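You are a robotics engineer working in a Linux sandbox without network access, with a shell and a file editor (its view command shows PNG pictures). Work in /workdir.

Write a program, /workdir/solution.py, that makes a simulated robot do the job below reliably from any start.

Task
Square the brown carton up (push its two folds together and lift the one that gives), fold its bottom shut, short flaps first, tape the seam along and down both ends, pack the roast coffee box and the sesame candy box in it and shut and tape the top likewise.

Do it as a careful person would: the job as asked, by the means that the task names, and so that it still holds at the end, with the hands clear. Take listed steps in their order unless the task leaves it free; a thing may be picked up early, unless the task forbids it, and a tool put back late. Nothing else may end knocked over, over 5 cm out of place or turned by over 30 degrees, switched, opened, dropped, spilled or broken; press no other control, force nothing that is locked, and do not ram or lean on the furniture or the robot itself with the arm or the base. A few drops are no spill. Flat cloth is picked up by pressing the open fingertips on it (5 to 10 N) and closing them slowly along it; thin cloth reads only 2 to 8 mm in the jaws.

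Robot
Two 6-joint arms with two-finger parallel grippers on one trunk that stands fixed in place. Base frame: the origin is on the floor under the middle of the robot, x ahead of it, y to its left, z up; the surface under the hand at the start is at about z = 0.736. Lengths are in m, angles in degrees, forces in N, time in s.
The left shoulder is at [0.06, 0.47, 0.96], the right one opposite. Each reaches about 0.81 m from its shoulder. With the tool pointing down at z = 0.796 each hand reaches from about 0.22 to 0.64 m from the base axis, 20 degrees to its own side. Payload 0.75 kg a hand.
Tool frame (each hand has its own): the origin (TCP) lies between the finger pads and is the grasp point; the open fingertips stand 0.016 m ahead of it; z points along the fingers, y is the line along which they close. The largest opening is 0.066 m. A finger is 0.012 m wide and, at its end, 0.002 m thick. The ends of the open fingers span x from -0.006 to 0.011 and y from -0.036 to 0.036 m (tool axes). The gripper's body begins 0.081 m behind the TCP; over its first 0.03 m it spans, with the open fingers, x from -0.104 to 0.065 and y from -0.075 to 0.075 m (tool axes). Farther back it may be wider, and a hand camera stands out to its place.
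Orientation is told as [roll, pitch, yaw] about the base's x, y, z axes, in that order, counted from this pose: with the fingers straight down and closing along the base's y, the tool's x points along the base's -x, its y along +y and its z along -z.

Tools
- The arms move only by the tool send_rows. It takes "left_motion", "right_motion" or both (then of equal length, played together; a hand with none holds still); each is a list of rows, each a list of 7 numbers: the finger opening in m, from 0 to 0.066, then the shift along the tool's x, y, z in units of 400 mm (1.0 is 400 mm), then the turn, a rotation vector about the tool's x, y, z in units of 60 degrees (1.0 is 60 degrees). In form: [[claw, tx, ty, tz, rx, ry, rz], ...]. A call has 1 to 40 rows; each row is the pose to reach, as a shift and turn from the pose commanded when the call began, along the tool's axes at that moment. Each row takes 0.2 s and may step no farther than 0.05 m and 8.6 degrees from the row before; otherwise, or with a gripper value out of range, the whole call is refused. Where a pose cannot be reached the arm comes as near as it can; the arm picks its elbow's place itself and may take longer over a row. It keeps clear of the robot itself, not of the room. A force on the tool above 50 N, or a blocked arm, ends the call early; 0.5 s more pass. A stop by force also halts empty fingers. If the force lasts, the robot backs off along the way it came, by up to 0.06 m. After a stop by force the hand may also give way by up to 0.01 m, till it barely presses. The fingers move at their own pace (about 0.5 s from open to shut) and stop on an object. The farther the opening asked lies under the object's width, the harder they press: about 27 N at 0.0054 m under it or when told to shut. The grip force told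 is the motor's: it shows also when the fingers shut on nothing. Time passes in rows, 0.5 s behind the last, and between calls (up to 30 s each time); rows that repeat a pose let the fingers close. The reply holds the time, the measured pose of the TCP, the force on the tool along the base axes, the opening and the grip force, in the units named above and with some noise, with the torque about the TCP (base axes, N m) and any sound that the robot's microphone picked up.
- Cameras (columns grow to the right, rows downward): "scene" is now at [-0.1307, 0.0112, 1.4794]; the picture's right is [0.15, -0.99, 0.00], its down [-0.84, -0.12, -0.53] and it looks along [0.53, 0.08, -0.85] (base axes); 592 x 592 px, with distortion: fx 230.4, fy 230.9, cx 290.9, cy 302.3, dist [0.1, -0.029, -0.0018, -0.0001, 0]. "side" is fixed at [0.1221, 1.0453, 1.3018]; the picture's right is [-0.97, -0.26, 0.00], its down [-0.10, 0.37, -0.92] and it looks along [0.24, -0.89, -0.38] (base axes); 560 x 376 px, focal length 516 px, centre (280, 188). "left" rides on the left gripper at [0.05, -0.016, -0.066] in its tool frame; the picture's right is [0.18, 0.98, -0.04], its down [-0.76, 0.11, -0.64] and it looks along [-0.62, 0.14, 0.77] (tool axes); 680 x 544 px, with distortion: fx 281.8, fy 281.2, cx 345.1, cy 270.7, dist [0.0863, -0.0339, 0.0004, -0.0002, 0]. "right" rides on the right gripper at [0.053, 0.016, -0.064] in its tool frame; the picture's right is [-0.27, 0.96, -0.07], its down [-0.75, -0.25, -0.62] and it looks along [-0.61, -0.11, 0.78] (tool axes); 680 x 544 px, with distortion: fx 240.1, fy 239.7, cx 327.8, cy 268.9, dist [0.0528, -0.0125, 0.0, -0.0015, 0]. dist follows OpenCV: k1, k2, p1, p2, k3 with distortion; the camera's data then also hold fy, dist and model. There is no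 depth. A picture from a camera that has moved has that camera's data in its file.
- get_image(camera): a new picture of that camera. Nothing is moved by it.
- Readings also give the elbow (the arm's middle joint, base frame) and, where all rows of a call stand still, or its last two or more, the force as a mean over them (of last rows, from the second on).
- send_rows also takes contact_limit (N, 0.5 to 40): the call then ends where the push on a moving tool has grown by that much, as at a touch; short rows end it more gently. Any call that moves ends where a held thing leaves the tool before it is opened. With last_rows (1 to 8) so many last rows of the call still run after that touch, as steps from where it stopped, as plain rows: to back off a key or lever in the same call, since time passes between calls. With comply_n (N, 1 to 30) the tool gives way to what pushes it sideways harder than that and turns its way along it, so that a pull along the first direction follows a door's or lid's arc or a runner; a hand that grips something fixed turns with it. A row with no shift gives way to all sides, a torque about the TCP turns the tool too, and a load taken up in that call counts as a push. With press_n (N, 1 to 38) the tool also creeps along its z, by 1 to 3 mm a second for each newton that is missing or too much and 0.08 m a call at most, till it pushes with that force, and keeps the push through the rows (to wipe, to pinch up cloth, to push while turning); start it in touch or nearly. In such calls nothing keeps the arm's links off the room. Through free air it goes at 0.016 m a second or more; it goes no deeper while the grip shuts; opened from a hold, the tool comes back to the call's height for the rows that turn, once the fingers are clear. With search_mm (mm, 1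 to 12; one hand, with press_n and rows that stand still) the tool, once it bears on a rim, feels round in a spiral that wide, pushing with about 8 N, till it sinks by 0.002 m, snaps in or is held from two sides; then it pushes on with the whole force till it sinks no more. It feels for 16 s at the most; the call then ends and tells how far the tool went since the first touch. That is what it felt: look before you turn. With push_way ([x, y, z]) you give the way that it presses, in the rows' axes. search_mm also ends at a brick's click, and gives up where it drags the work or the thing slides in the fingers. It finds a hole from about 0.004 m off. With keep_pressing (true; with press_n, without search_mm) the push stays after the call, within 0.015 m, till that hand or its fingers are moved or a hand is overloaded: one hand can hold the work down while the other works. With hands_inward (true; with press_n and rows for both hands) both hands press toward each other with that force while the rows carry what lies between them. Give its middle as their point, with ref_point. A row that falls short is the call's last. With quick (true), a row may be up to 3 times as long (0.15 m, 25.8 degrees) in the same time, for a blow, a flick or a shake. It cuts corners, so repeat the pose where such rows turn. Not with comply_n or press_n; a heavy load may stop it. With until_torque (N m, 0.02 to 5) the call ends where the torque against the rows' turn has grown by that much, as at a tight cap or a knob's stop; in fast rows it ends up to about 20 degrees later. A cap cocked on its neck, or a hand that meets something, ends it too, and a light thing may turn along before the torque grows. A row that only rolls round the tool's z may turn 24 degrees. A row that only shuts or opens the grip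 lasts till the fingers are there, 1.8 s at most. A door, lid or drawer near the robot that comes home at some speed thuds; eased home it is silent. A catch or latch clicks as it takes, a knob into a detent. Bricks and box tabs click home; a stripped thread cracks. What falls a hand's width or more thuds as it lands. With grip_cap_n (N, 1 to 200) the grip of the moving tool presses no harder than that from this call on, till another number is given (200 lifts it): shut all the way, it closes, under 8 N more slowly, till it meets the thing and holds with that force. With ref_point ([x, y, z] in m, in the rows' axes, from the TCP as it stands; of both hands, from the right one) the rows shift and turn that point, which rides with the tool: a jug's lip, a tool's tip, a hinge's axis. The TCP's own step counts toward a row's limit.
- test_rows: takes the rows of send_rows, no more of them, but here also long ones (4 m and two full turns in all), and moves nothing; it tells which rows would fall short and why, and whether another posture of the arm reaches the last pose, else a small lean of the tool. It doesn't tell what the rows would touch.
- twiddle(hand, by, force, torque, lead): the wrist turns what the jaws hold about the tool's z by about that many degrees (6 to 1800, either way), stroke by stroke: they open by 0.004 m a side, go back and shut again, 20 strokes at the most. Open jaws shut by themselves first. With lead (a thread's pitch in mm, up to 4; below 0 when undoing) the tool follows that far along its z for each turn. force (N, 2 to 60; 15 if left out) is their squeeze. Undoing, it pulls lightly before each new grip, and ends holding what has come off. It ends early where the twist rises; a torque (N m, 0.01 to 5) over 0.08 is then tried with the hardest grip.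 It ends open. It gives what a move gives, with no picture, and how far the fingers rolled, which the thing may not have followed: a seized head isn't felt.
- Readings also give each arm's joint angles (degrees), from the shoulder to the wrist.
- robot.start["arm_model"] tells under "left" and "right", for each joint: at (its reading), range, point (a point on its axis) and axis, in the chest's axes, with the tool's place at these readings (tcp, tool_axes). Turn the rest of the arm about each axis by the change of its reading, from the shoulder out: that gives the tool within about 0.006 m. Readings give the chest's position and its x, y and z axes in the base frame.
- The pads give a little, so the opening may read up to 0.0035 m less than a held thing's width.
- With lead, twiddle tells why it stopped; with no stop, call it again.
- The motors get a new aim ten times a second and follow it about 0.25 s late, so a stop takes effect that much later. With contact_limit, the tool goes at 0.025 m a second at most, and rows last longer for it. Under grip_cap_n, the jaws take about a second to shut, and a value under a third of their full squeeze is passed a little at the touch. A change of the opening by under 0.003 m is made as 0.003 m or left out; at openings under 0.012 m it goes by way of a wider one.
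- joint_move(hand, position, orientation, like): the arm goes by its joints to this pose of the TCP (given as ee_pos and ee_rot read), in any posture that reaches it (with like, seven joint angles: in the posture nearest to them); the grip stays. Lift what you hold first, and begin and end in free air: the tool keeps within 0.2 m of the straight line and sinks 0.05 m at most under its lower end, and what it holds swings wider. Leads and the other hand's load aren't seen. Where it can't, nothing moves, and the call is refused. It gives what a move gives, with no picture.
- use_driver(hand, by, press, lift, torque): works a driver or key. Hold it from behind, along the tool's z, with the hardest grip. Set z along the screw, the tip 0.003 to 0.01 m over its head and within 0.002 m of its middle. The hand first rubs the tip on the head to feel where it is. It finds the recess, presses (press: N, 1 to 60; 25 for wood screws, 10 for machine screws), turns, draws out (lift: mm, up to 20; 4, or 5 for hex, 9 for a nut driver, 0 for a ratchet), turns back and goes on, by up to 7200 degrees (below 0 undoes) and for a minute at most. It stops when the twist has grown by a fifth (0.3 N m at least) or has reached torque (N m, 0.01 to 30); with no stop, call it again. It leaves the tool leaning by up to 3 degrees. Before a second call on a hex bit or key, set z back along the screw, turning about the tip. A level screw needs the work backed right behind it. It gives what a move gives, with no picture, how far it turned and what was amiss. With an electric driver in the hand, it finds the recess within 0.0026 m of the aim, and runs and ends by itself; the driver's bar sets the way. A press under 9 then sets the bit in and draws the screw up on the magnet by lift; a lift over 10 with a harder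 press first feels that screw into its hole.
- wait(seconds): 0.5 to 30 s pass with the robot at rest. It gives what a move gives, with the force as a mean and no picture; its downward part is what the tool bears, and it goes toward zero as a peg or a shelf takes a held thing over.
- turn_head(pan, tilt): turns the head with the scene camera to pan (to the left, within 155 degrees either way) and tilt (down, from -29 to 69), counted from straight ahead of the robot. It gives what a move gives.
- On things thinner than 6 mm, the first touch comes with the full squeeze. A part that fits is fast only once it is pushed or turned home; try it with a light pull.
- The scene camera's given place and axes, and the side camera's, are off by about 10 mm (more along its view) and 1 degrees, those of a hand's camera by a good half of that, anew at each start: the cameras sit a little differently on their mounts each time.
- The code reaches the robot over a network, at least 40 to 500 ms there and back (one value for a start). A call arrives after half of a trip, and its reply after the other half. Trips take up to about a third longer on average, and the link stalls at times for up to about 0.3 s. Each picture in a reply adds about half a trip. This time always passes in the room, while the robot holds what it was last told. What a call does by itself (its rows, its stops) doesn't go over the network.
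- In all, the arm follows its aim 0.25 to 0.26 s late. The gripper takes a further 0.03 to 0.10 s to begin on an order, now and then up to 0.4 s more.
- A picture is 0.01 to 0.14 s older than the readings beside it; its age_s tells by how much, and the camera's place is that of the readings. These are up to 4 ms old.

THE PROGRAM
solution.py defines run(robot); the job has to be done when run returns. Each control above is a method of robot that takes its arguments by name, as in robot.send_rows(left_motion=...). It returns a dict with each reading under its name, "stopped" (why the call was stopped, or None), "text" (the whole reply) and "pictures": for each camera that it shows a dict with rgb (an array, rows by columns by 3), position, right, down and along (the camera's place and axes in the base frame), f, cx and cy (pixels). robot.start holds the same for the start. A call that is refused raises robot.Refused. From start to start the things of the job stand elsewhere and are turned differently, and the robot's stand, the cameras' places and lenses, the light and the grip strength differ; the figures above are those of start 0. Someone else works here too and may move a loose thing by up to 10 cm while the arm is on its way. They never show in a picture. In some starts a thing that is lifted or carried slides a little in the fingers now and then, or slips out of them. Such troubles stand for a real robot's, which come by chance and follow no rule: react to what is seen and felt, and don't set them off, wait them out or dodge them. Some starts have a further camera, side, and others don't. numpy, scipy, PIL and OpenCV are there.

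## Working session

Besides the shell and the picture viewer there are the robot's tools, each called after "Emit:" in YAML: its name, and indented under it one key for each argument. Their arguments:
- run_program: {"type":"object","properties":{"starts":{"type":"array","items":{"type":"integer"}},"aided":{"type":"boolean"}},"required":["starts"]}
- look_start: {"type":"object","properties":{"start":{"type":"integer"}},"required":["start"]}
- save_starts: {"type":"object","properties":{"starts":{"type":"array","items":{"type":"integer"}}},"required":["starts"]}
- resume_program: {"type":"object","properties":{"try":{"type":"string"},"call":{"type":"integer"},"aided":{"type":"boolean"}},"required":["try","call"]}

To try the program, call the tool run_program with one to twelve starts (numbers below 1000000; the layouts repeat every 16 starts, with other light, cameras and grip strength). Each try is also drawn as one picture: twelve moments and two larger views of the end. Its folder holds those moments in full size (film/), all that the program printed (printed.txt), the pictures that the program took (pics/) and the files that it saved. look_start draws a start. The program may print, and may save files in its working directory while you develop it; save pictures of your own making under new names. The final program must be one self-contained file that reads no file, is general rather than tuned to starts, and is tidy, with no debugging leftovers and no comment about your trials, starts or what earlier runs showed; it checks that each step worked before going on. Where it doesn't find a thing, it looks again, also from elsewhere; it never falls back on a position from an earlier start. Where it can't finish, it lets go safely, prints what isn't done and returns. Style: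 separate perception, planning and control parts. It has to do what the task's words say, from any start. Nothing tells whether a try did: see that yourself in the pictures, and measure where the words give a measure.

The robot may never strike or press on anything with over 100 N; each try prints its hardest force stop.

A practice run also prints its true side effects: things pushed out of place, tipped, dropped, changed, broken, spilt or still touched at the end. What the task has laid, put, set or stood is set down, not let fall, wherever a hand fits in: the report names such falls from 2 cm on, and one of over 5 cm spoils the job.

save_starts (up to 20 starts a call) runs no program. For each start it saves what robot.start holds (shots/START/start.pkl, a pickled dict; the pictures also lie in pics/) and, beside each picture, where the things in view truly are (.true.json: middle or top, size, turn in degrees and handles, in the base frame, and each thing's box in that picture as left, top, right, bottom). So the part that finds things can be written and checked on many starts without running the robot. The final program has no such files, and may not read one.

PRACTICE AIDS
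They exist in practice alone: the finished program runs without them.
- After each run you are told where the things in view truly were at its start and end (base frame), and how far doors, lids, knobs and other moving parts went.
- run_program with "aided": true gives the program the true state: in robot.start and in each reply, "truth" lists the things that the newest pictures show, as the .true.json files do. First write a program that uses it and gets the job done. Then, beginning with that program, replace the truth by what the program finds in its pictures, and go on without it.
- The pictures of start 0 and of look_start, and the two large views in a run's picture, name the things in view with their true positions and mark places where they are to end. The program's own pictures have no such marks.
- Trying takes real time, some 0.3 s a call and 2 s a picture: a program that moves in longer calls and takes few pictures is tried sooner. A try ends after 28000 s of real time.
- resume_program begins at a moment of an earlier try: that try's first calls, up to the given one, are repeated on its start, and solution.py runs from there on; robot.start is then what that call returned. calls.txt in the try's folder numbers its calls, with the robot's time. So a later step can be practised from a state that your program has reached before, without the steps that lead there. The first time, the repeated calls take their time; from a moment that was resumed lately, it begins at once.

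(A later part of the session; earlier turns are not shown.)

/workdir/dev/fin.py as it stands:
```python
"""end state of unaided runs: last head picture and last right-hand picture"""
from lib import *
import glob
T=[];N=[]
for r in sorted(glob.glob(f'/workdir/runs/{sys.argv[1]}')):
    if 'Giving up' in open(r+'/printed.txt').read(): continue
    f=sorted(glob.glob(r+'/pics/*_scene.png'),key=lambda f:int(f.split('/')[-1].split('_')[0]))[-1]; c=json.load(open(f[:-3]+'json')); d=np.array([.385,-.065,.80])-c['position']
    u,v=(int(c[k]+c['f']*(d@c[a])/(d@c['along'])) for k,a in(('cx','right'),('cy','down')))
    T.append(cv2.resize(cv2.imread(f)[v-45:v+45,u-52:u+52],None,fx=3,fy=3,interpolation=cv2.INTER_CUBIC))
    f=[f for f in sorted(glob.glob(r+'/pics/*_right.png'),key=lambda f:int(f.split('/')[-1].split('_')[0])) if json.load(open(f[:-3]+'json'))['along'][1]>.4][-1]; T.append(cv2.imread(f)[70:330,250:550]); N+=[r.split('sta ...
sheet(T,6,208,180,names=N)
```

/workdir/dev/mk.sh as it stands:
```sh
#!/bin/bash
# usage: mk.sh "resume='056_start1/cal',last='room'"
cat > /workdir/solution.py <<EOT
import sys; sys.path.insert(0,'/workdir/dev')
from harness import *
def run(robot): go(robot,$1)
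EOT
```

Emit:
run_program:
  starts: [271,274,275,276,277,278,279,280,281,282,283,284]

```text
start 271: the program ran to its end; ended at 1195 s after 639 calls; force stops 0; side effects: none; picture: runs/137_start271/film.png
truly, at the start (base frame, m): brown carton middle [0.38, -0.028, 0.747], turned -83.0 degrees; roast coffee box middle [0.384, 0.143, 0.776], turned -139.0 degrees; brown carton inside top [0.335, -0.034, 0.824], turned -83.0 degrees; sesame candy box middle [0.259, 0.225, 0.766], turned 88.0 degrees; brown carton front bottom flap middle [0.292, -0.039, 0.747], turned to 0.0 degrees (shut 90.0, open 0.0); brown carton left bottom flap middle [0.291, -0.004, 0.753], turned to 0.0 degrees (shut 90.0, open 0.0); brown carton left wall middle [0.376, 0.007, 0.753], turned to 2.0 degrees (shut 90.0, open 0.0); brown carton back wall middle [0.398, -0.177, 0.756], turned to 178.0 degrees (shut 90.0, open 0.0); brown carton back bottom flap middle [0.309, -0.188, 0.756], turned to 0.0 degrees (shut 90.0, open 0.0); brown carton front top flap middle [0.468, -0.018, 0.747], turned to 0.0 degrees (shut 90.0, open 0.0); brown carton left top flap middle [0.46, 0.017, 0.753], turned to 0.0 degrees (shut 90.0, open 0.0); brown carton back top flap middle [0.486, -0.167, 0.756], turned to 0.0 degrees (shut 90.0, open 0.0); red tape gun middle [0.509, -0.432, 0.774], turned 60.0 degrees; carton leaflet middle [0.768, -0.03, 0.878], turned -80.0 degrees
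truly, at the end (base frame, m): brown carton middle [0.36, -0.133, 0.798], turned 156.0 degrees; roast coffee box middle [0.329, -0.038, 0.783], turned 68.0 degrees; brown carton inside top [0.39, -0.063, 0.753], turned 156.0 degrees; sesame candy box middle [0.403, -0.06, 0.771], turned 67.0 degrees; red tape gun middle [0.517, -0.427, 0.774], turned 57.0 degrees
truly, parts that move: brown carton front bottom flap turns from 90 (shut) to 0 (open) degrees: 0 at the start, -82.2 to 90.3 on the way, 90 at the end; brown carton left bottom flap turns from 90 (shut) to 0 (open) degrees: 0 at the start, -5.1 to 105.2 on the way, 89.7 at the end; brown carton left wall turns from 90 (shut) to 0 (open) degrees: 2 at the start, 2 to 135 on the way, 87.4 at the end; brown carton back wall turns from 90 (shut) to 0 (open) degrees: 178 at the start, 45 to 178 on the way, 92.6 at the end; brown carton back bottom flap turns from 90 (shut) to 0 (open) degrees: 0 at the start, -25.1 to 90.6 on the way, 90 at the end; brown carton front top flap turns from 90 (shut) to 0 (open) degrees: 0 at the start, -83.4 to 90.3 on the way, 90.3 at the end; brown carton left top flap turns from 90 (shut) to 0 (open) degrees: 0 at the start, 0 to 101.7 on the way, 90 at the end; brown carton back top flap turns from 90 (shut) to 0 (open) degrees: 0 at the start, -26.3 to 90.4 on the way, 90.3 at the end
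The carton is packed, shut and taped.

start 274: the program ran to its end; ended at 1195 s after 697 calls; force stops 0; side effects: none; picture: runs/137_start274/film.png
truly, at the start (base frame, m): roast coffee box middle [0.629, 0.127, 0.765], turned -66.0 degrees; brown carton inside top [0.343, -0.144, 0.811], turned -87.0 degrees; sesame candy box middle [0.382, 0.055, 0.754], turned 151.0 degrees; brown carton back wall middle [0.397, -0.291, 0.743], turned to 178.0 degrees (shut 90.0, open 0.0); brown carton back top flap middle [0.485, -0.286, 0.743], turned to 0.0 degrees (shut 90.0, open 0.0); brown carton back bottom flap middle [0.308, -0.296, 0.743], turned to 0.0 degrees (shut 90.0, open 0.0); brown carton right wall middle [0.399, -0.326, 0.737], turned to 2.0 degrees (shut 90.0, open 0.0); brown carton left wall middle [0.386, -0.106, 0.741], turned to 2.0 degrees (shut 90.0, open 0.0); brown carton front top flap middle [0.477, -0.136, 0.734], turned to 0.0 degrees (shut 90.0, open 0.0); brown carton front bottom flap middle [0.299, -0.147, 0.734], turned to 0.0 degrees (shut 90.0, open 0.0); brown carton right top flap middle [0.483, -0.321, 0.737], turned to -0.0 degrees (shut 90.0, open 0.0); brown carton left top flap middle [0.471, -0.101, 0.741], turned to 0.0 degrees (shut 90.0, open 0.0); brown carton right bottom flap middle [0.314, -0.331, 0.737], turned to -0.0 degrees (shut 90.0, open 0.0); brown carton left bottom flap middle [0.301, -0.111, 0.741], turned to 0.0 degrees (shut 90.0, open 0.0); yellow lantern pane middle [0.506, 0.893, 0.788], turned -89.0 degrees; red lantern pane middle [0.559, 0.894, 0.788], turned -89.0 degrees
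truly, at the end (base frame, m): brown carton middle [0.36, -0.139, 0.785], turned 153.0 degrees; roast coffee box middle [0.333, -0.042, 0.772], turned -111.0 degrees; brown carton inside top [0.395, -0.071, 0.74], turned 153.0 degrees; sesame candy box middle [0.423, -0.079, 0.761], turned 65.0 degrees; red tape gun middle [0.521, -0.476, 0.761], turned 15.0 degrees
truly, parts that move: brown carton back wall turns from 90 (shut) to 0 (open) degrees: 178 at the start, 45 to 178 on the way, 92.6 at the end; brown carton back top flap turns from 90 (shut) to 0 (open) degrees: 0 at the start, -26.1 to 90.5 on the way, 90.3 at the end; brown carton back bottom flap turns from 90 (shut) to 0 (open) degrees: 0 at the start, -24.2 to 90.8 on the way, 90 at the end; brown carton right wall turns from 90 (shut) to 0 (open) degrees: 2 at the start, 2 to 135 on the way, 87.4 at the end; brown carton left wall turns from 90 (shut) to 0 (open) degrees: 2 at the start, 2 to 135 on the way, 87.4 at the end; brown carton front top flap turns from 90 (shut) to 0 (open) degrees: 0 at the start, -82.6 to 90.3 on the way, 90.3 at the end; brown carton front bottom flap turns from 90 (shut) to 0 (open) degrees: 0 at the start, -83 to 90.3 on the way, 90 at the end; brown carton right top flap turns from 90 (shut) to 0 (open) degrees: -0 at the start, -0 to 103.3 on the way, 90 at the end
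The carton is packed, shut and taped.

start 275: the program ran to its end; ended at 258 s after 141 calls; force stops 0; side effects: none; picture: runs/137_start275/film.png
truly, at the start (base frame, m): roast coffee box middle [0.394, 0.18, 0.766], turned 160.0 degrees; brown carton inside top [0.453, 0.013, 0.813], turned -99.0 degrees; sesame candy box middle [0.571, 0.158, 0.755], turned 174.0 degrees; brown carton back bottom flap middle [0.386, -0.128, 0.745], turned to 0.0 degrees (shut 90.0, open 0.0); brown carton right bottom flap middle [0.384, -0.163, 0.739], turned to -0.0 degrees (shut 90.0, open 0.0); brown carton back wall middle [0.473, -0.142, 0.745], turned to 178.0 degrees (shut 90.0, open 0.0); brown carton front bottom flap middle [0.41, 0.02, 0.736], turned to 0.0 degrees (shut 90.0, open 0.0); brown carton right wall middle [0.468, -0.177, 0.739], turned to 2.0 degrees (shut 90.0, open 0.0); brown carton left bottom flap middle [0.419, 0.054, 0.742], turned to 0.0 degrees (shut 90.0, open 0.0); brown carton left wall middle [0.503, 0.041, 0.742], turned to 2.0 degrees (shut 90.0, open 0.0); brown carton back top flap middle [0.561, -0.156, 0.745], turned to 0.0 degrees (shut 90.0, open 0.0); brown carton right top flap middle [0.552, -0.19, 0.739], turned to -0.0 degrees (shut 90.0, open 0.0); brown carton front top flap middle [0.585, -0.008, 0.736], turned to 0.0 degrees (shut 90.0, open 0.0); brown carton left top flap middle [0.587, 0.027, 0.742], turned to 0.0 degrees (shut 90.0, open 0.0); yellow lantern pane middle [0.486, 1.014, 0.788], turned -87.0 degrees; red lantern pane middle [0.538, 1.017, 0.788], turned -87.0 degrees
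truly, at the end (base frame, m): brown carton middle [0.497, 0.006, 0.736], turned -99.0 degrees; roast coffee box middle [0.377, 0.519, 0.766], turned -171.0 degrees; brown carton inside top [0.453, 0.013, 0.813], turned -99.0 degrees; sesame candy box middle [0.571, 0.158, 0.755], turned 174.0 degrees; red tape gun middle [0.549, -0.414, 0.763], turned -26.0 degrees
truly, parts that move: brown carton back bottom flap turns from 90 (shut) to 0 (open) degrees: 0 at the start, 0 to 0 on the way, 0 at the end; brown carton right bottom flap turns from 90 (shut) to 0 (open) degrees: -0 at the start, -0 to -0 on the way, -0 at the end; brown carton back wall turns from 90 (shut) to 0 (open) degrees: 178 at the start, 178 to 178 on the way, 178 at the end; brown carton front bottom flap turns from 90 (shut) to 0 (open) degrees: 0 at the start, 0 to 0 on the way, 0 at the end; brown carton right wall turns from 90 (shut) to 0 (open) degrees: 2 at the start, 2 to 2 on the way, 2 at the end; brown carton left bottom flap turns from 90 (shut) to 0 (open) degrees: 0 at the start, 0 to 0 on the way, 0 at the end; brown carton left wall turns from 90 (shut) to 0 (open) degrees: 2 at the start, 2 to 2 on the way, 2 at the end; brown carton back top flap turns from 90 (shut) to 0 (open) degrees: 0 at the start, 0 to 0 on the way, 0 at the end
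Trying again, because the right hand cannot take the sesame candy box
Trying again, because the right hand cannot take the sesame candy box
Trying again, because the right hand cannot take the sesame candy box
Trying again, because the right hand cannot take the sesame candy box
Trying again, because the right hand cannot take the sesame candy box
Giving up, because the right hand cannot take the sesame candy box. Not done: set the other box ready; lay the carton out; measure the work place; open the carton; stand it up; square it; fold the bottom shut; tape the bottom; turn the carton over; spread its top flaps; pack the roast coffee box; pack the sesame candy box; fold the top shut; tape the top; put the tape gun back.

start 276: the program ran to its end; ended at 1294 s after 750 calls; force stops 0; side effects: none; picture: runs/137_start276/film.png
truly, at the start (base frame, m): roast coffee box middle [0.572, 0.075, 0.771], turned 53.0 degrees; brown carton inside top [0.491, -0.133, 0.821], turned -99.0 degrees; sesame candy box middle [0.411, 0.188, 0.761], turned -169.0 degrees; brown carton front bottom flap middle [0.447, -0.126, 0.744], turned to 0.0 degrees (shut 90.0, open 0.0); brown carton left bottom flap middle [0.457, -0.092, 0.751], turned to 0.0 degrees (shut 90.0, open 0.0); brown carton back bottom flap middle [0.424, -0.274, 0.754], turned to 0.0 degrees (shut 90.0, open 0.0); brown carton left wall middle [0.541, -0.105, 0.751], turned to 2.0 degrees (shut 90.0, open 0.0); brown carton back wall middle [0.512, -0.288, 0.754], turned to 178.0 degrees (shut 90.0, open 0.0); yellow lantern pane middle [0.598, 0.924, 0.805], turned -96.0 degrees; brown carton left top flap middle [0.625, -0.119, 0.751], turned to 0.0 degrees (shut 90.0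, open 0.0); brown carton front top flap middle [0.623, -0.154, 0.744], turned to 0.0 degrees (shut 90.0, open 0.0); brown carton back top flap middle [0.599, -0.302, 0.754], turned to 0.0 degrees (shut 90.0, open 0.0); red tape gun middle [0.46, -0.447, 0.772], turned -39.0 degrees; red lantern pane middle [0.657, 0.918, 0.805], turned -96.0 degrees
truly, at the end (base frame, m): brown carton middle [0.354, -0.13, 0.795], turned 157.0 degrees; roast coffee box middle [0.333, -0.031, 0.778], turned 72.0 degrees; brown carton inside top [0.384, -0.06, 0.75], turned 157.0 degrees; sesame candy box middle [0.404, -0.066, 0.767], turned 68.0 degrees; red tape gun middle [0.465, -0.453, 0.772], turned -41.0 degrees
truly, parts that move: brown carton front bottom flap turns from 90 (shut) to 0 (open) degrees: 0 at the start, -83.5 to 90.3 on the way, 90 at the end; brown carton left bottom flap turns from 90 (shut) to 0 (open) degrees: 0 at the start, -5.1 to 102.4 on the way, 89.7 at the end; brown carton back bottom flap turns from 90 (shut) to 0 (open) degrees: 0 at the start, -24 to 90.8 on the way, 90 at the end; brown carton left wall turns from 90 (shut) to 0 (open) degrees: 2 at the start, 2 to 135 on the way, 88.5 at the end; brown carton back wall turns from 90 (shut) to 0 (open) degrees: 178 at the start, 45 to 178 on the way, 91.5 at the end; brown carton left top flap turns from 90 (shut) to 0 (open) degrees: 0 at the start, -0.4 to 106.2 on the way, 90 at the end; brown carton front top flap turns from 90 (shut) to 0 (open) degrees: 0 at the start, -82.8 to 90.3 on the way, 90.3 at the end; brown carton back top flap turns from 90 (shut) to 0 (open) degrees: 0 at the start, -25.5 to 90.6 on the way, 90.3 at the end
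Trying again, because the sesame candy box is not in the carton
The carton is packed, shut and taped.

start 277: the program ran to its end; ended at 1159 s after 698 calls; force stops 0; side effects: none; picture: runs/137_start277/film.png
truly, at the start (base frame, m): roast coffee box middle [0.331, 0.27, 0.776], turned -89.0 degrees; brown carton inside top [0.403, -0.06, 0.824], turned -125.0 degrees; sesame candy box middle [0.546, 0.15, 0.766], turned -33.0 degrees; brown carton back bottom flap middle [0.281, -0.157, 0.757], turned to 0.0 degrees (shut 90.0, open 0.0); brown carton front bottom flap middle [0.367, -0.035, 0.748], turned to 0.0 degrees (shut 90.0, open 0.0); brown carton left bottom flap middle [0.391, -0.008, 0.754], turned to 0.0 degrees (shut 90.0, open 0.0); brown carton back wall middle [0.354, -0.208, 0.757], turned to 178.0 degrees (shut 90.0, open 0.0); brown carton left wall middle [0.46, -0.057, 0.754], turned to 2.0 degrees (shut 90.0, open 0.0); brown carton back top flap middle [0.427, -0.259, 0.757], turned to 0.0 degrees (shut 90.0, open 0.0); brown carton front top flap middle [0.513, -0.137, 0.748], turned to 0.0 degrees (shut 90.0, open 0.0); brown carton left top flap middle [0.53, -0.106, 0.754], turned to 0.0 degrees (shut 90.0, open 0.0); red tape gun middle [0.414, -0.433, 0.775], turned -5.0 degrees
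truly, at the end (base frame, m): brown carton middle [0.355, -0.131, 0.798], turned 155.0 degrees; roast coffee box middle [0.332, -0.039, 0.783], turned -111.0 degrees; brown carton inside top [0.387, -0.061, 0.754], turned 155.0 degrees; sesame candy box middle [0.413, -0.067, 0.772], turned -113.0 degrees; red tape gun middle [0.414, -0.432, 0.775], turned -4.0 degrees
truly, parts that move: brown carton back bottom flap turns from 90 (shut) to 0 (open) degrees: 0 at the start, -24.3 to 90.7 on the way, 90 at the end; brown carton front bottom flap turns from 90 (shut) to 0 (open) degrees: 0 at the start, -82.6 to 90.3 on the way, 90 at the end; brown carton left bottom flap turns from 90 (shut) to 0 (open) degrees: 0 at the start, -5.1 to 103 on the way, 89.7 at the end; brown carton back wall turns from 90 (shut) to 0 (open) degrees: 178 at the start, 45 to 178 on the way, 91.5 at the end; brown carton left wall turns from 90 (shut) to 0 (open) degrees: 2 at the start, 2 to 135 on the way, 88.5 at the end; brown carton back top flap turns from 90 (shut) to 0 (open) degrees: 0 at the start, -25.4 to 90.7 on the way, 90.3 at the end; brown carton front top flap turns from 90 (shut) to 0 (open) degrees: 0 at the start, -82.6 to 90.3 on the way, 90.3 at the end; brown carton left top flap turns from 90 (shut) to 0 (open) degrees: 0 at the start, -0.5 to 102.6 on the way, 90 at the end
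Trying again, because stopped in row 7 (left hand): the held thing left the tool; the commanded pose is now the measured one
The carton is packed, shut and taped.

start 278: the program ran to its end; ended at 1364 s after 833 calls; force stops 0; side effects: none; picture: runs/137_start278/film.png
truly, at the start (base frame, m): brown carton middle [0.5, -0.165, 0.733], turned -107.0 degrees; roast coffee box middle [0.357, 0.103, 0.76], turned 47.0 degrees; brown carton inside top [0.457, -0.152, 0.81], turned -107.0 degrees; sesame candy box middle [0.501, 0.174, 0.751], turned -91.0 degrees; brown carton back bottom flap middle [0.371, -0.282, 0.742], turned to 0.0 degrees (shut 90.0, open 0.0); brown carton back wall middle [0.456, -0.309, 0.742], turned to 178.0 degrees (shut 90.0, open 0.0); brown carton right bottom flap middle [0.364, -0.317, 0.735], turned to -0.0 degrees (shut 90.0, open 0.0); brown carton front bottom flap middle [0.415, -0.139, 0.733], turned to 0.0 degrees (shut 90.0, open 0.0); brown carton back top flap middle [0.541, -0.335, 0.742], turned to 0.0 degrees (shut 90.0, open 0.0); brown carton left bottom flap middle [0.429, -0.107, 0.739], turned to 0.0 degrees (shut 90.0, open 0.0); brown carton left wall middle [0.51, -0.132, 0.739], turned to 2.0 degrees (shut 90.0, open 0.0); brown carton front top flap middle [0.585, -0.191, 0.733], turned to 0.0 degrees (shut 90.0, open 0.0); brown carton left top flap middle [0.591, -0.157, 0.739], turned to 0.0 degrees (shut 90.0, open 0.0); red tape gun middle [0.518, -0.534, 0.76], turned -2.0 degrees
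truly, at the end (base frame, m): brown carton middle [0.35, -0.134, 0.783], turned 154.0 degrees; roast coffee box middle [0.327, -0.035, 0.767], turned 66.0 degrees; brown carton inside top [0.383, -0.065, 0.739], turned 154.0 degrees; sesame candy box middle [0.4, -0.067, 0.756], turned -116.0 degrees; red tape gun middle [0.52, -0.535, 0.76], turned -1.0 degrees
truly, parts that move: brown carton back bottom flap turns from 90 (shut) to 0 (open) degrees: 0 at the start, -23.4 to 90.6 on the way, 90 at the end; brown carton back wall turns from 90 (shut) to 0 (open) degrees: 178 at the start, 45 to 178 on the way, 92.6 at the end; brown carton right bottom flap turns from 90 (shut) to 0 (open) degrees: -0 at the start, -0.3 to 103 on the way, 89.7 at the end; brown carton front bottom flap turns from 90 (shut) to 0 (open) degrees: 0 at the start, -83.2 to 90.3 on the way, 90 at the end; brown carton back top flap turns from 90 (shut) to 0 (open) degrees: 0 at the start, -26 to 90.6 on the way, 90.3 at the end; brown carton left bottom flap turns from 90 (shut) to 0 (open) degrees: 0 at the start, -5 to 100.5 on the way, 89.7 at the end; brown carton left wall turns from 90 (shut) to 0 (open) degrees: 2 at the start, 2 to 135 on the way, 87.4 at the end; brown carton front top flap turns from 90 (shut) to 0 (open) degrees: 0 at the start, -83.2 to 90.3 on the way, 90.3 at the end
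Trying again, because the fingers missed the sesame candy box
Trying again, because stopped in row 3 (left hand): the held thing left the tool; the commanded pose is now the measured one
Trying again, because the near end is not taped
The carton is packed, shut and taped.

start 279: the program ran to its end; ended at 1192 s after 743 calls; force stops 0; side effects: none; picture: runs/137_start279/film.png
truly, at the start (base frame, m): brown carton middle [0.405, -0.184, 0.744], turned -79.0 degrees; roast coffee box middle [0.41, 0.041, 0.774], turned -62.0 degrees; brown carton inside top [0.361, -0.193, 0.821], turned -79.0 degrees; sesame candy box middle [0.589, -0.058, 0.764], turned -98.0 degrees; brown carton back wall middle [0.433, -0.332, 0.753], turned to 178.0 degrees (shut 90.0, open 0.0); brown carton back bottom flap middle [0.346, -0.348, 0.753], turned to 0.0 degrees (shut 90.0, open 0.0); brown carton front bottom flap middle [0.318, -0.201, 0.744], turned to 0.0 degrees (shut 90.0, open 0.0); brown carton back top flap middle [0.52, -0.315, 0.753], turned to 0.0 degrees (shut 90.0, open 0.0); brown carton left bottom flap middle [0.315, -0.166, 0.751], turned to 0.0 degrees (shut 90.0, open 0.0); brown carton left wall middle [0.398, -0.15, 0.751], turned to 2.0 degrees (shut 90.0, open 0.0); brown carton front top flap middle [0.492, -0.168, 0.744], turned to 0.0 degrees (shut 90.0, open 0.0); brown carton left top flap middle [0.482, -0.134, 0.751], turned to 0.0 degrees (shut 90.0, open 0.0); red tape gun middle [0.482, -0.599, 0.771], turned -38.0 degrees
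truly, at the end (base frame, m): brown carton middle [0.359, -0.144, 0.795], turned 154.0 degrees; roast coffee box middle [0.346, -0.054, 0.781], turned -116.0 degrees; brown carton inside top [0.393, -0.075, 0.75], turned 154.0 degrees; sesame candy box middle [0.433, -0.091, 0.771], turned -116.0 degrees; red tape gun middle [0.479, -0.608, 0.771], turned -38.0 degrees
truly, parts that move: brown carton back wall turns from 90 (shut) to 0 (open) degrees: 178 at the start, 45 to 178 on the way, 91.6 at the end; brown carton back bottom flap turns from 90 (shut) to 0 (open) degrees: 0 at the start, -24.3 to 90.7 on the way, 90 at the end; brown carton front bottom flap turns from 90 (shut) to 0 (open) degrees: 0 at the start, -83 to 90.3 on the way, 90 at the end; brown carton back top flap turns from 90 (shut) to 0 (open) degrees: 0 at the start, -25.9 to 90.6 on the way, 90.3 at the end; brown carton left bottom flap turns from 90 (shut) to 0 (open) degrees: 0 at the start, -5 to 99.5 on the way, 89.7 at the end; brown carton left wall turns from 90 (shut) to 0 (open) degrees: 2 at the start, 2 to 135 on the way, 88.4 at the end; brown carton front top flap turns from 90 (shut) to 0 (open) degrees: 0 at the start, -82.8 to 90.3 on the way, 90.3 at the end; brown carton left top flap turns from 90 (shut) to 0 (open) degrees: 0 at the start, -0.9 to 105 on the way, 90 at the end
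Trying again, because the fingers missed the sesame candy box
The carton is packed, shut and taped.

start 280: the program ran to its end; ended at 1367 s after 725 calls; force stops 0; side effects: none; picture: runs/137_start280/film.png
truly, at the start (base frame, m): brown carton middle [0.355, -0.161, 0.733], turned -106.0 degrees; roast coffee box middle [0.484, 0.013, 0.759], turned -1.0 degrees; brown carton inside top [0.312, -0.149, 0.809], turned -106.0 degrees; sesame candy box middle [0.359, 0.098, 0.75], turned 5.0 degrees; brown carton back top flap middle [0.399, -0.329, 0.742], turned to 0.0 degrees (shut 90.0, open 0.0); brown carton left bottom flap middle [0.283, -0.104, 0.739], turned to 0.0 degrees (shut 90.0, open 0.0); brown carton left wall middle [0.364, -0.127, 0.739], turned to 2.0 degrees (shut 90.0, open 0.0); brown carton back wall middle [0.313, -0.305, 0.742], turned to 178.0 degrees (shut 90.0, open 0.0); brown carton front top flap middle [0.44, -0.185, 0.733], turned to 0.0 degrees (shut 90.0, open 0.0); brown carton left top flap middle [0.446, -0.15, 0.739], turned to 0.0 degrees (shut 90.0, open 0.0); carton leaflet middle [0.701, -0.285, 0.864], turned -92.0 degrees; brown carton front bottom flap middle [0.269, -0.136, 0.733], turned to 0.0 degrees (shut 90.0, open 0.0); brown carton back bottom flap middle [0.228, -0.281, 0.742], turned to 0.0 degrees (shut 90.0, open 0.0); red tape gun middle [0.355, -0.547, 0.76], turned 5.0 degrees
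truly, at the end (base frame, m): brown carton middle [0.352, -0.138, 0.783], turned 158.0 degrees; roast coffee box middle [0.33, -0.038, 0.766], turned -107.0 degrees; brown carton inside top [0.381, -0.067, 0.739], turned 158.0 degrees; sesame candy box middle [0.407, -0.073, 0.756], turned -111.0 degrees; red tape gun middle [0.359, -0.545, 0.76], turned 6.0 degrees
truly, parts that move: brown carton back top flap turns from 90 (shut) to 0 (open) degrees: 0 at the start, -26.3 to 90.5 on the way, 90.3 at the end; brown carton left bottom flap turns from 90 (shut) to 0 (open) degrees: 0 at the start, -5 to 103 on the way, 89.7 at the end; brown carton left wall turns from 90 (shut) to 0 (open) degrees: 2 at the start, 2 to 135 on the way, 87.6 at the end; brown carton back wall turns from 90 (shut) to 0 (open) degrees: 178 at the start, 45 to 178 on the way, 92.4 at the end; brown carton front top flap turns from 90 (shut) to 0 (open) degrees: 0 at the start, -83.2 to 90.3 on the way, 90.3 at the end; brown carton left top flap turns from 90 (shut) to 0 (open) degrees: 0 at the start, 0 to 104 on the way, 90 at the end; brown carton front bottom flap turns from 90 (shut) to 0 (open) degrees: 0 at the start, -82.7 to 90.3 on the way, 90 at the end; brown carton back bottom flap turns from 90 (shut) to 0 (open) degrees: 0 at the start, -25.4 to 90.6 on the way, 90 at the end
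The carton is packed, shut and taped.

start 281: the program ran to its end; ended at 1179 s after 704 calls; force stops 0; side effects: none; picture: runs/137_start281/film.png
truly, at the start (base frame, m): brown carton middle [0.375, -0.104, 0.739], turned -29.0 degrees; roast coffee box middle [0.578, 0.057, 0.766], turned 120.0 degrees; brown carton inside top [0.353, -0.143, 0.816], turned -29.0 degrees; sesame candy box middle [0.268, 0.178, 0.757], turned -150.0 degrees; brown carton back bottom flap middle [0.463, -0.254, 0.749], turned to 0.0 degrees (shut 90.0, open 0.0); brown carton front bottom flap middle [0.332, -0.182, 0.739], turned to 0.0 degrees (shut 90.0, open 0.0); brown carton left bottom flap middle [0.303, -0.161, 0.746], turned to 0.0 degrees (shut 90.0, open 0.0); brown carton back wall middle [0.506, -0.176, 0.749], turned to 178.0 degrees (shut 90.0, open 0.0); brown carton left wall middle [0.344, -0.087, 0.746], turned to 2.0 degrees (shut 90.0, open 0.0); yellow lantern pane middle [0.364, 0.954, 0.797], turned -88.0 degrees; red lantern pane middle [0.419, 0.957, 0.797], turned -88.0 degrees; brown carton back top flap middle [0.549, -0.098, 0.749], turned to 0.0 degrees (shut 90.0, open 0.0); brown carton front top flap middle [0.418, -0.026, 0.739], turned to 0.0 degrees (shut 90.0, open 0.0); red tape gun middle [0.465, -0.517, 0.767], turned 56.0 degrees; brown carton left top flap middle [0.385, -0.012, 0.746], turned to 0.0 degrees (shut 90.0, open 0.0); green lantern pane middle [0.475, 0.959, 0.797], turned -88.0 degrees
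truly, at the end (base frame, m): brown carton middle [0.349, -0.134, 0.79], turned 155.0 degrees; roast coffee box middle [0.32, -0.039, 0.773], turned 66.0 degrees; brown carton inside top [0.382, -0.065, 0.745], turned 155.0 degrees; sesame candy box middle [0.392, -0.068, 0.762], turned 66.0 degrees; red tape gun middle [0.468, -0.518, 0.767], turned 54.0 degrees
truly, parts that move: brown carton back bottom flap turns from 90 (shut) to 0 (open) degrees: 0 at the start, -27.4 to 90.7 on the way, 90 at the end; brown carton front bottom flap turns from 90 (shut) to 0 (open) degrees: 0 at the start, -81 to 90.3 on the way, 90 at the end; brown carton left bottom flap turns from 90 (shut) to 0 (open) degrees: 0 at the start, -5.1 to 106.2 on the way, 89.7 at the end; brown carton back wall turns from 90 (shut) to 0 (open) degrees: 178 at the start, 45 to 178 on the way, 91.5 at the end; brown carton left wall turns from 90 (shut) to 0 (open) degrees: 2 at the start, 2 to 135 on the way, 88.5 at the end; brown carton back top flap turns from 90 (shut) to 0 (open) degrees: 0 at the start, -26.5 to 90.7 on the way, 90.3 at the end; brown carton front top flap turns from 90 (shut) to 0 (open) degrees: 0 at the start, -82.3 to 90.3 on the way, 90.3 at the end; brown carton left top flap turns from 90 (shut) to 0 (open) degrees: 0 at the start, -0.4 to 105.7 on the way, 90 at the end
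Trying again, because the fingers came down on something
The carton is packed, shut and taped.

start 282: the program ran to its end; ended at 1110 s after 631 calls; force stops 0; side effects: none; picture: runs/137_start282/film.png
truly, at the start (base frame, m): brown carton middle [0.313, 0.001, 0.746], turned -93.0 degrees; roast coffee box middle [0.466, 0.203, 0.773], turned -127.0 degrees; brown carton inside top [0.269, 0.003, 0.823], turned -93.0 degrees; sesame candy box middle [0.344, 0.19, 0.764], turned -109.0 degrees; brown carton back wall middle [0.306, -0.149, 0.756], turned to 178.0 degrees (shut 90.0, open 0.0); brown carton back top flap middle [0.395, -0.153, 0.756], turned to 0.0 degrees (shut 90.0, open 0.0); brown carton back bottom flap middle [0.217, -0.145, 0.756], turned to 0.0 degrees (shut 90.0, open 0.0); brown carton front top flap middle [0.402, -0.004, 0.746], turned to 0.0 degrees (shut 90.0, open 0.0); brown carton left wall middle [0.315, 0.036, 0.753], turned to 2.0 degrees (shut 90.0, open 0.0); brown carton left top flap middle [0.4, 0.032, 0.753], turned to 0.0 degrees (shut 90.0, open 0.0); brown carton front bottom flap middle [0.225, 0.005, 0.746], turned to 0.0 degrees (shut 90.0, open 0.0); brown carton left bottom flap middle [0.23, 0.04, 0.753], turned to 0.0 degrees (shut 90.0, open 0.0); carton leaflet middle [0.656, -0.028, 0.877], turned -97.0 degrees
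truly, at the end (base frame, m): brown carton middle [0.365, -0.137, 0.797], turned 155.0 degrees; roast coffee box middle [0.337, -0.043, 0.781], turned 72.0 degrees; brown carton inside top [0.397, -0.067, 0.753], turned 155.0 degrees; sesame candy box middle [0.419, -0.072, 0.77], turned -113.0 degrees; red tape gun middle [0.502, -0.459, 0.774], turned -30.0 degrees
truly, parts that move: brown carton back wall turns from 90 (shut) to 0 (open) degrees: 178 at the start, 45 to 178 on the way, 91.9 at the end; brown carton back top flap turns from 90 (shut) to 0 (open) degrees: 0 at the start, -25.6 to 90.5 on the way, 90.3 at the end; brown carton back bottom flap turns from 90 (shut) to 0 (open) degrees: 0 at the start, -23.7 to 90.6 on the way, 90 at the end; brown carton front top flap turns from 90 (shut) to 0 (open) degrees: 0 at the start, -82.3 to 90.3 on the way, 90.3 at the end; brown carton left wall turns from 90 (shut) to 0 (open) degrees: 2 at the start, 2 to 135 on the way, 88.1 at the end; brown carton left top flap turns from 90 (shut) to 0 (open) degrees: 0 at the start, -0.7 to 102.6 on the way, 90 at the end; brown carton front bottom flap turns from 90 (shut) to 0 (open) degrees: 0 at the start, -82.7 to 90.3 on the way, 90 at the end; brown carton left bottom flap turns from 90 (shut) to 0 (open) degrees: 0 at the start, -5.2 to 103.3 on the way, 89.7 at the end
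The carton is packed, shut and taped.

start 283: the program ran to its end; ended at 1182 s after 690 calls; force stops 0; side effects: none; picture: runs/137_start283/film.png
truly, at the start (base frame, m): brown carton middle [0.49, -0.175, 0.734], turned -79.0 degrees; roast coffee box middle [0.435, 0.082, 0.763], turned 145.0 degrees; brown carton inside top [0.446, -0.183, 0.81], turned -79.0 degrees; sesame candy box middle [0.325, 0.111, 0.752], turned 56.0 degrees; brown carton back bottom flap middle [0.43, -0.338, 0.743], turned to 0.0 degrees (shut 90.0, open 0.0); brown carton back wall middle [0.517, -0.322, 0.743], turned to 178.0 degrees (shut 90.0, open 0.0); brown carton back top flap middle [0.605, -0.306, 0.743], turned to 0.0 degrees (shut 90.0, open 0.0); red tape gun middle [0.512, -0.513, 0.761], turned -25.0 degrees; brown carton front bottom flap middle [0.403, -0.191, 0.734], turned to 0.0 degrees (shut 90.0, open 0.0); brown carton left bottom flap middle [0.4, -0.156, 0.74], turned to 0.0 degrees (shut 90.0, open 0.0); brown carton left wall middle [0.483, -0.14, 0.74], turned to 2.0 degrees (shut 90.0, open 0.0); brown carton front top flap middle [0.577, -0.158, 0.734], turned to 0.0 degrees (shut 90.0, open 0.0); brown carton left top flap middle [0.567, -0.124, 0.74], turned to 0.0 degrees (shut 90.0, open 0.0); carton leaflet middle [0.811, -0.205, 0.864], turned -87.0 degrees
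truly, at the end (base frame, m): brown carton middle [0.362, -0.133, 0.784], turned 156.0 degrees; roast coffee box middle [0.334, -0.038, 0.77], turned 70.0 degrees; brown carton inside top [0.393, -0.063, 0.74], turned 156.0 degrees; sesame candy box middle [0.411, -0.064, 0.758], turned 67.0 degrees; red tape gun middle [0.522, -0.513, 0.761], turned -23.0 degrees
truly, parts that move: brown carton back bottom flap turns from 90 (shut) to 0 (open) degrees: 0 at the start, -25 to 90.5 on the way, 90 at the end; brown carton back wall turns from 90 (shut) to 0 (open) degrees: 178 at the start, 45 to 178 on the way, 91.2 at the end; brown carton back top flap turns from 90 (shut) to 0 (open) degrees: 0 at the start, -25.3 to 90.6 on the way, 90.3 at the end; brown carton front bottom flap turns from 90 (shut) to 0 (open) degrees: 0 at the start, -83 to 90.3 on the way, 90 at the end; brown carton left bottom flap turns from 90 (shut) to 0 (open) degrees: 0 at the start, -4.9 to 103.6 on the way, 89.7 at the end; brown carton left wall turns from 90 (shut) to 0 (open) degrees: 2 at the start, 2 to 135 on the way, 88.8 at the end; brown carton front top flap turns from 90 (shut) to 0 (open) degrees: 0 at the start, -82.7 to 90.3 on the way, 90.3 at the end; brown carton left top flap turns from 90 (shut) to 0 (open) degrees: 0 at the start, -0.5 to 106.8 on the way, 90 at the end
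The carton is packed, shut and taped.

start 284: the program ran to its end; ended at 1444 s after 805 calls; force stops 0; side effects: none; picture: runs/137_start284/film.png
truly, at the start (base frame, m): roast coffee box middle [0.406, 0.014, 0.776], turned 104.0 degrees; brown carton inside top [0.577, -0.158, 0.824], turned 177.0 degrees; sesame candy box middle [0.517, 0.035, 0.766], turned 172.0 degrees; brown carton right bottom flap middle [0.394, -0.109, 0.75], turned to -0.0 degrees (shut 90.0, open 0.0); brown carton back bottom flap middle [0.429, -0.107, 0.756], turned to 0.0 degrees (shut 90.0, open 0.0); brown carton right wall middle [0.39, -0.194, 0.75], turned to 2.0 degrees (shut 90.0, open 0.0); brown carton back wall middle [0.425, -0.196, 0.756], turned to 178.0 degrees (shut 90.0, open 0.0); brown carton right top flap middle [0.386, -0.279, 0.75], turned to -0.0 degrees (shut 90.0, open 0.0); brown carton back top flap middle [0.421, -0.284, 0.756], turned to 0.0 degrees (shut 90.0, open 0.0); brown carton front bottom flap middle [0.579, -0.114, 0.747], turned to 0.0 degrees (shut 90.0, open 0.0); brown carton left bottom flap middle [0.614, -0.119, 0.754], turned to 0.0 degrees (shut 90.0, open 0.0); brown carton front top flap middle [0.571, -0.291, 0.747], turned to 0.0 degrees (shut 90.0, open 0.0); brown carton left wall middle [0.61, -0.204, 0.754], turned to 2.0 degrees (shut 90.0, open 0.0); brown carton left top flap middle [0.606, -0.289, 0.754], turned to 0.0 degrees (shut 90.0, open 0.0)
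truly, at the end (base frame, m): brown carton middle [0.353, -0.146, 0.798], turned 154.0 degrees; roast coffee box middle [0.324, -0.04, 0.783], turned 69.0 degrees; brown carton inside top [0.386, -0.077, 0.753], turned 154.0 degrees; sesame candy box middle [0.397, -0.079, 0.771], turned 64.0 degrees; red tape gun middle [0.468, -0.614, 0.774], turned -34.0 degrees; yellow lantern pane middle [0.485, 0.833, 0.806], turned -89.0 degrees
truly, parts that move: brown carton right bottom flap turns from 90 (shut) to 0 (open) degrees: -0 at the start, -1.3 to 108.7 on the way, 89.7 at the end; brown carton back bottom flap turns from 90 (shut) to 0 (open) degrees: 0 at the start, -24.7 to 90.7 on the way, 90 at the end; brown carton right wall turns from 90 (shut) to 0 (open) degrees: 2 at the start, 2 to 135 on the way, 87.4 at the end; brown carton back wall turns from 90 (shut) to 0 (open) degrees: 178 at the start, 45 to 178 on the way, 92.6 at the end; brown carton right top flap turns from 90 (shut) to 0 (open) degrees: -0 at the start, -0 to 104.4 on the way, 90 at the end; brown carton back top flap turns from 90 (shut) to 0 (open) degrees: 0 at the start, -26.7 to 90.5 on the way, 90.3 at the end; brown carton front bottom flap turns from 90 (shut) to 0 (open) degrees: 0 at the start, -84.2 to 90.3 on the way, 90 at the end; brown carton left bottom flap turns from 90 (shut) to 0 (open) degrees: 0 at the start, -4.8 to 101.6 on the way, 89.7 at the end
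Trying again, because stopped in row 1 (left hand): the held thing left the tool; the commanded pose is now the measured one
Trying again, because stopped in row 26 (right hand): the held thing left the tool; the commanded pose is now the measured one
The carton is packed, shut and taped.
```

```bash
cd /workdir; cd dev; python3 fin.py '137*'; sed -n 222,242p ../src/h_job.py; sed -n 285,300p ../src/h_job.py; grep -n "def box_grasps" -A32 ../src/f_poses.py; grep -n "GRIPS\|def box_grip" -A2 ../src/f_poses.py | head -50
```

```text
        name = max(self.astray, key=handiness)
        self.set_aside(name)
        self.astray.remove(name)

    # Boxes

    def grasps(self, arm, name, grips):
        cuboids = self.things(name)
        return box_grasps(arm.model, self.boxes[name], lambda spheres: self.room.clearances(spheres, cuboids), grips)

    def squeeze_box(self, arm):
        """Shuts the fingers softly and firms the grip by steps; a squeeze under which a box gave is not used again."""
        self.rig.move(arm.to(grip=0), hold=10, grip_cap_n=self.squeezes[0])
        width = arm.gap
        for count, squeeze in enumerate(self.squeezes[1:], 1):
            self.rig.move(arm.to(), hold=4, grip_cap_n=squeeze)
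            if arm.gap < width - 0.0007:
                self.squeezes = self.squeezes[:count]
                self.rig.move(arm.to(grip=min(OPEN, width + 0.008)), hold=2)
                return self.squeeze_box(arm)

        self.rig.steer(arm.to(raised(base @ grip, 0.012), raised(base @ grip, -0.001)), most=3)
        self.release_box(arm)
        self.boxes[box.name] = replace(box, base=base)
        self.rig.move(arm.to(raised(arm.aim, 0.06), grip=OPEN))

    def set_aside(self, name):
        box = self.see_box(name)
        if not self.grasps(self.left, name, SHIFTING_GRIPS):
            self.park(self.left)
            self.take_box(self.right, name, SHIFTING_GRIPS)
            self.put_box(self.right, relay_places(self.room, self.left.model, box, self.things()))
            self.park(self.right)
        self.take_box(self.left, name, SHIFTING_GRIPS)
        one_more = any(other != name for other in self.astray)
        self.put_box(self.left, parking_places(self.room, self.left.model, self.places, box, self.things(), one_more))

395:def box_grasps(model, box, clearances, grips):
396-    """Ways to take a box, as (merit, the box with its x axis toward the hand's tilt, grip); the best come first."""
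397-    grasps = []
398-    for turn, (along, tilt, lean) in product((0, 180), grips):
399-        turned, grip = replace(box, base=box.base @ turn_z(turn)), box_grip(box.size, along, tilt, lean)
400-        tool = turned.base @ grip
401-        path = best_path(model, [backed(tool, 0.09), tool, raised(tool, 0.04)], PARKED)
402-        if path and min(q[2] for q in path) > 22:
403-            gap = min(clearances(arm_spheres(model.links(q), OPEN)).min() for q in path)
404-            awkward = 0.1 * abs(tilt - 15) + abs(lean) + 100 * abs(along) + 0.03 * abs(path[-1][5])
405-            if gap > -0.008:
406-                grasps.append((600 * min(gap, 0.012) - awkward, turned, grip))
407-    return sorted(grasps, key=lambda grasp: -grasp[0])
12:GUN_SLIDING_GRIPS = [(-0.056, 0), (-0.056, 25), (-0.114, 0), (-0.134, -20), (-0.114, 40), (-0.134, -40), (-0.134, 55)]
13-GUN_TIPPINGS = {"hub": ("back", -3, 270, -0.025, -0.085), "nose": ("back", 0, 270, -0.02, 0),
14-                "back": ("plate", 8, 324, 0, 0), "belly": ("plate", 3, 36, 0, 0)}
15:PACKING_GRIPS = [(-0.01, 7, 0)]
16:SHIFTING_GRIPS = list(product((0, -0.025, 0.025), (0, 15, 30, 45, 55), (0, -8, 8)))
17-
18-
--
145:def box_grip(size, along, tilt, lean):
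146-    """The tool's pose on a box, across its width; it tilts toward the box's x axis."""
147-    return shift(along, 0, size[2] - 0.008) @ turn_x(lean) @ frame((0, 0, 0), (-sin(tilt), 0, -cos(tilt)), x=X)
--
257:        for (along, lean), sense in product(GUN_SLIDING_GRIPS, (-1, 1)):
258-            grip, last = handle_grip(way[0], along, lean, sense), end @ handle_grip(end, along, lean, sense)
259-            (first, *tools), exits = (base @ grip for base in way), [last, raised(last, 0.08)]
--
391:        if gap > 0.015 and box_grasps(left_model, replace(box, base=base), clearances, PACKING_GRIPS):
392-            yield from (base, base @ turn_z(180))
393-
```

View /tmp/m.png

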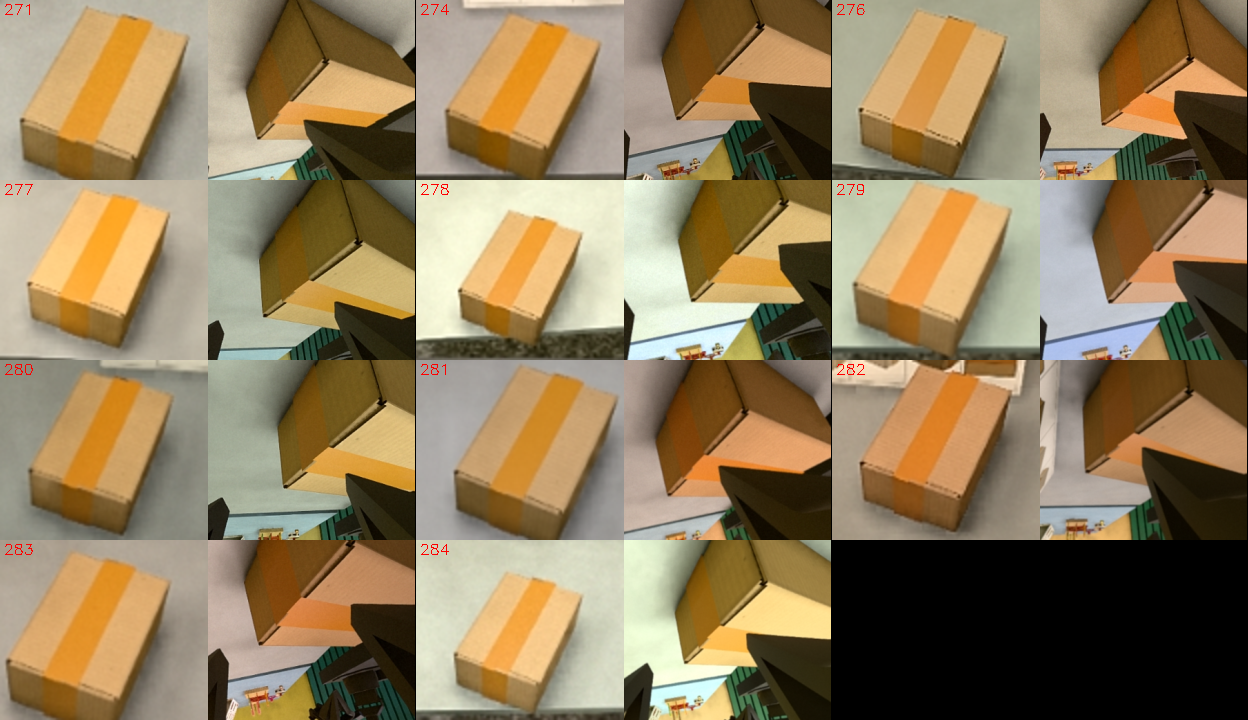

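```bash
cd /workdir; dev/mk.sh "last='room'"
```

```text
(no output)
```

Emit:
run_program:
  starts: [275]
  aided: true

```text
start 275: the program ran to its end; ended at 285 s after 157 calls; force stops 0; side effects: none; picture: runs/138_start275/film.png
truly, at the start (base frame, m): roast coffee box middle [0.394, 0.18, 0.766], turned 160.0 degrees; brown carton inside top [0.453, 0.013, 0.813], turned -99.0 degrees; sesame candy box middle [0.571, 0.158, 0.755], turned 174.0 degrees; brown carton back bottom flap middle [0.386, -0.128, 0.745], turned to 0.0 degrees (shut 90.0, open 0.0); brown carton right bottom flap middle [0.384, -0.163, 0.739], turned to -0.0 degrees (shut 90.0, open 0.0); brown carton back wall middle [0.473, -0.142, 0.745], turned to 178.0 degrees (shut 90.0, open 0.0); brown carton front bottom flap middle [0.41, 0.02, 0.736], turned to 0.0 degrees (shut 90.0, open 0.0); brown carton right wall middle [0.468, -0.177, 0.739], turned to 2.0 degrees (shut 90.0, open 0.0); brown carton left bottom flap middle [0.419, 0.054, 0.742], turned to 0.0 degrees (shut 90.0, open 0.0); brown carton left wall middle [0.503, 0.041, 0.742], turned to 2.0 degrees (shut 90.0, open 0.0); brown carton back top flap middle [0.561, -0.156, 0.745], turned to 0.0 degrees (shut 90.0, open 0.0); brown carton right top flap middle [0.552, -0.19, 0.739], turned to -0.0 degrees (shut 90.0, open 0.0); brown carton front top flap middle [0.585, -0.008, 0.736], turned to 0.0 degrees (shut 90.0, open 0.0); brown carton left top flap middle [0.587, 0.027, 0.742], turned to 0.0 degrees (shut 90.0, open 0.0); yellow lantern pane middle [0.486, 1.014, 0.788], turned -87.0 degrees; red lantern pane middle [0.538, 1.017, 0.788], turned -87.0 degrees
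truly, at the end (base frame, m): brown carton middle [0.497, 0.006, 0.736], turned -99.0 degrees; roast coffee box middle [0.377, 0.52, 0.766], turned -171.0 degrees; brown carton inside top [0.453, 0.013, 0.813], turned -99.0 degrees; sesame candy box middle [0.571, 0.158, 0.755], turned 174.0 degrees; red tape gun middle [0.549, -0.414, 0.763], turned -26.0 degrees
truly, parts that move: brown carton back bottom flap turns from 90 (shut) to 0 (open) degrees: 0 at the start, 0 to 0 on the way, 0 at the end; brown carton right bottom flap turns from 90 (shut) to 0 (open) degrees: -0 at the start, -0 to -0 on the way, -0 at the end; brown carton back wall turns from 90 (shut) to 0 (open) degrees: 178 at the start, 178 to 178 on the way, 178 at the end; brown carton front bottom flap turns from 90 (shut) to 0 (open) degrees: 0 at the start, 0 to 0 on the way, 0 at the end; brown carton right wall turns from 90 (shut) to 0 (open) degrees: 2 at the start, 2 to 2 on the way, 2 at the end; brown carton left bottom flap turns from 90 (shut) to 0 (open) degrees: 0 at the start, 0 to 0 on the way, 0 at the end; brown carton left wall turns from 90 (shut) to 0 (open) degrees: 2 at the start, 2 to 2 on the way, 2 at the end; brown carton back top flap turns from 90 (shut) to 0 (open) degrees: 0 at the start, 0 to 0 on the way, 0 at the end
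80 Trying again, because the fingers missed the roast coffee box
112 Trying again, because the right hand cannot take the sesame candy box
121 Trying again, because the right hand cannot take the sesame candy box
130 Trying again, because the right hand cannot take the sesame candy box
139 Trying again, because the right hand cannot take the sesame candy box
148 Trying again, because the right hand cannot take the sesame candy box
FAIL room Failure('the right hand cannot take the sesame candy box') 157 [963, 223, 294, 246, 21]
```

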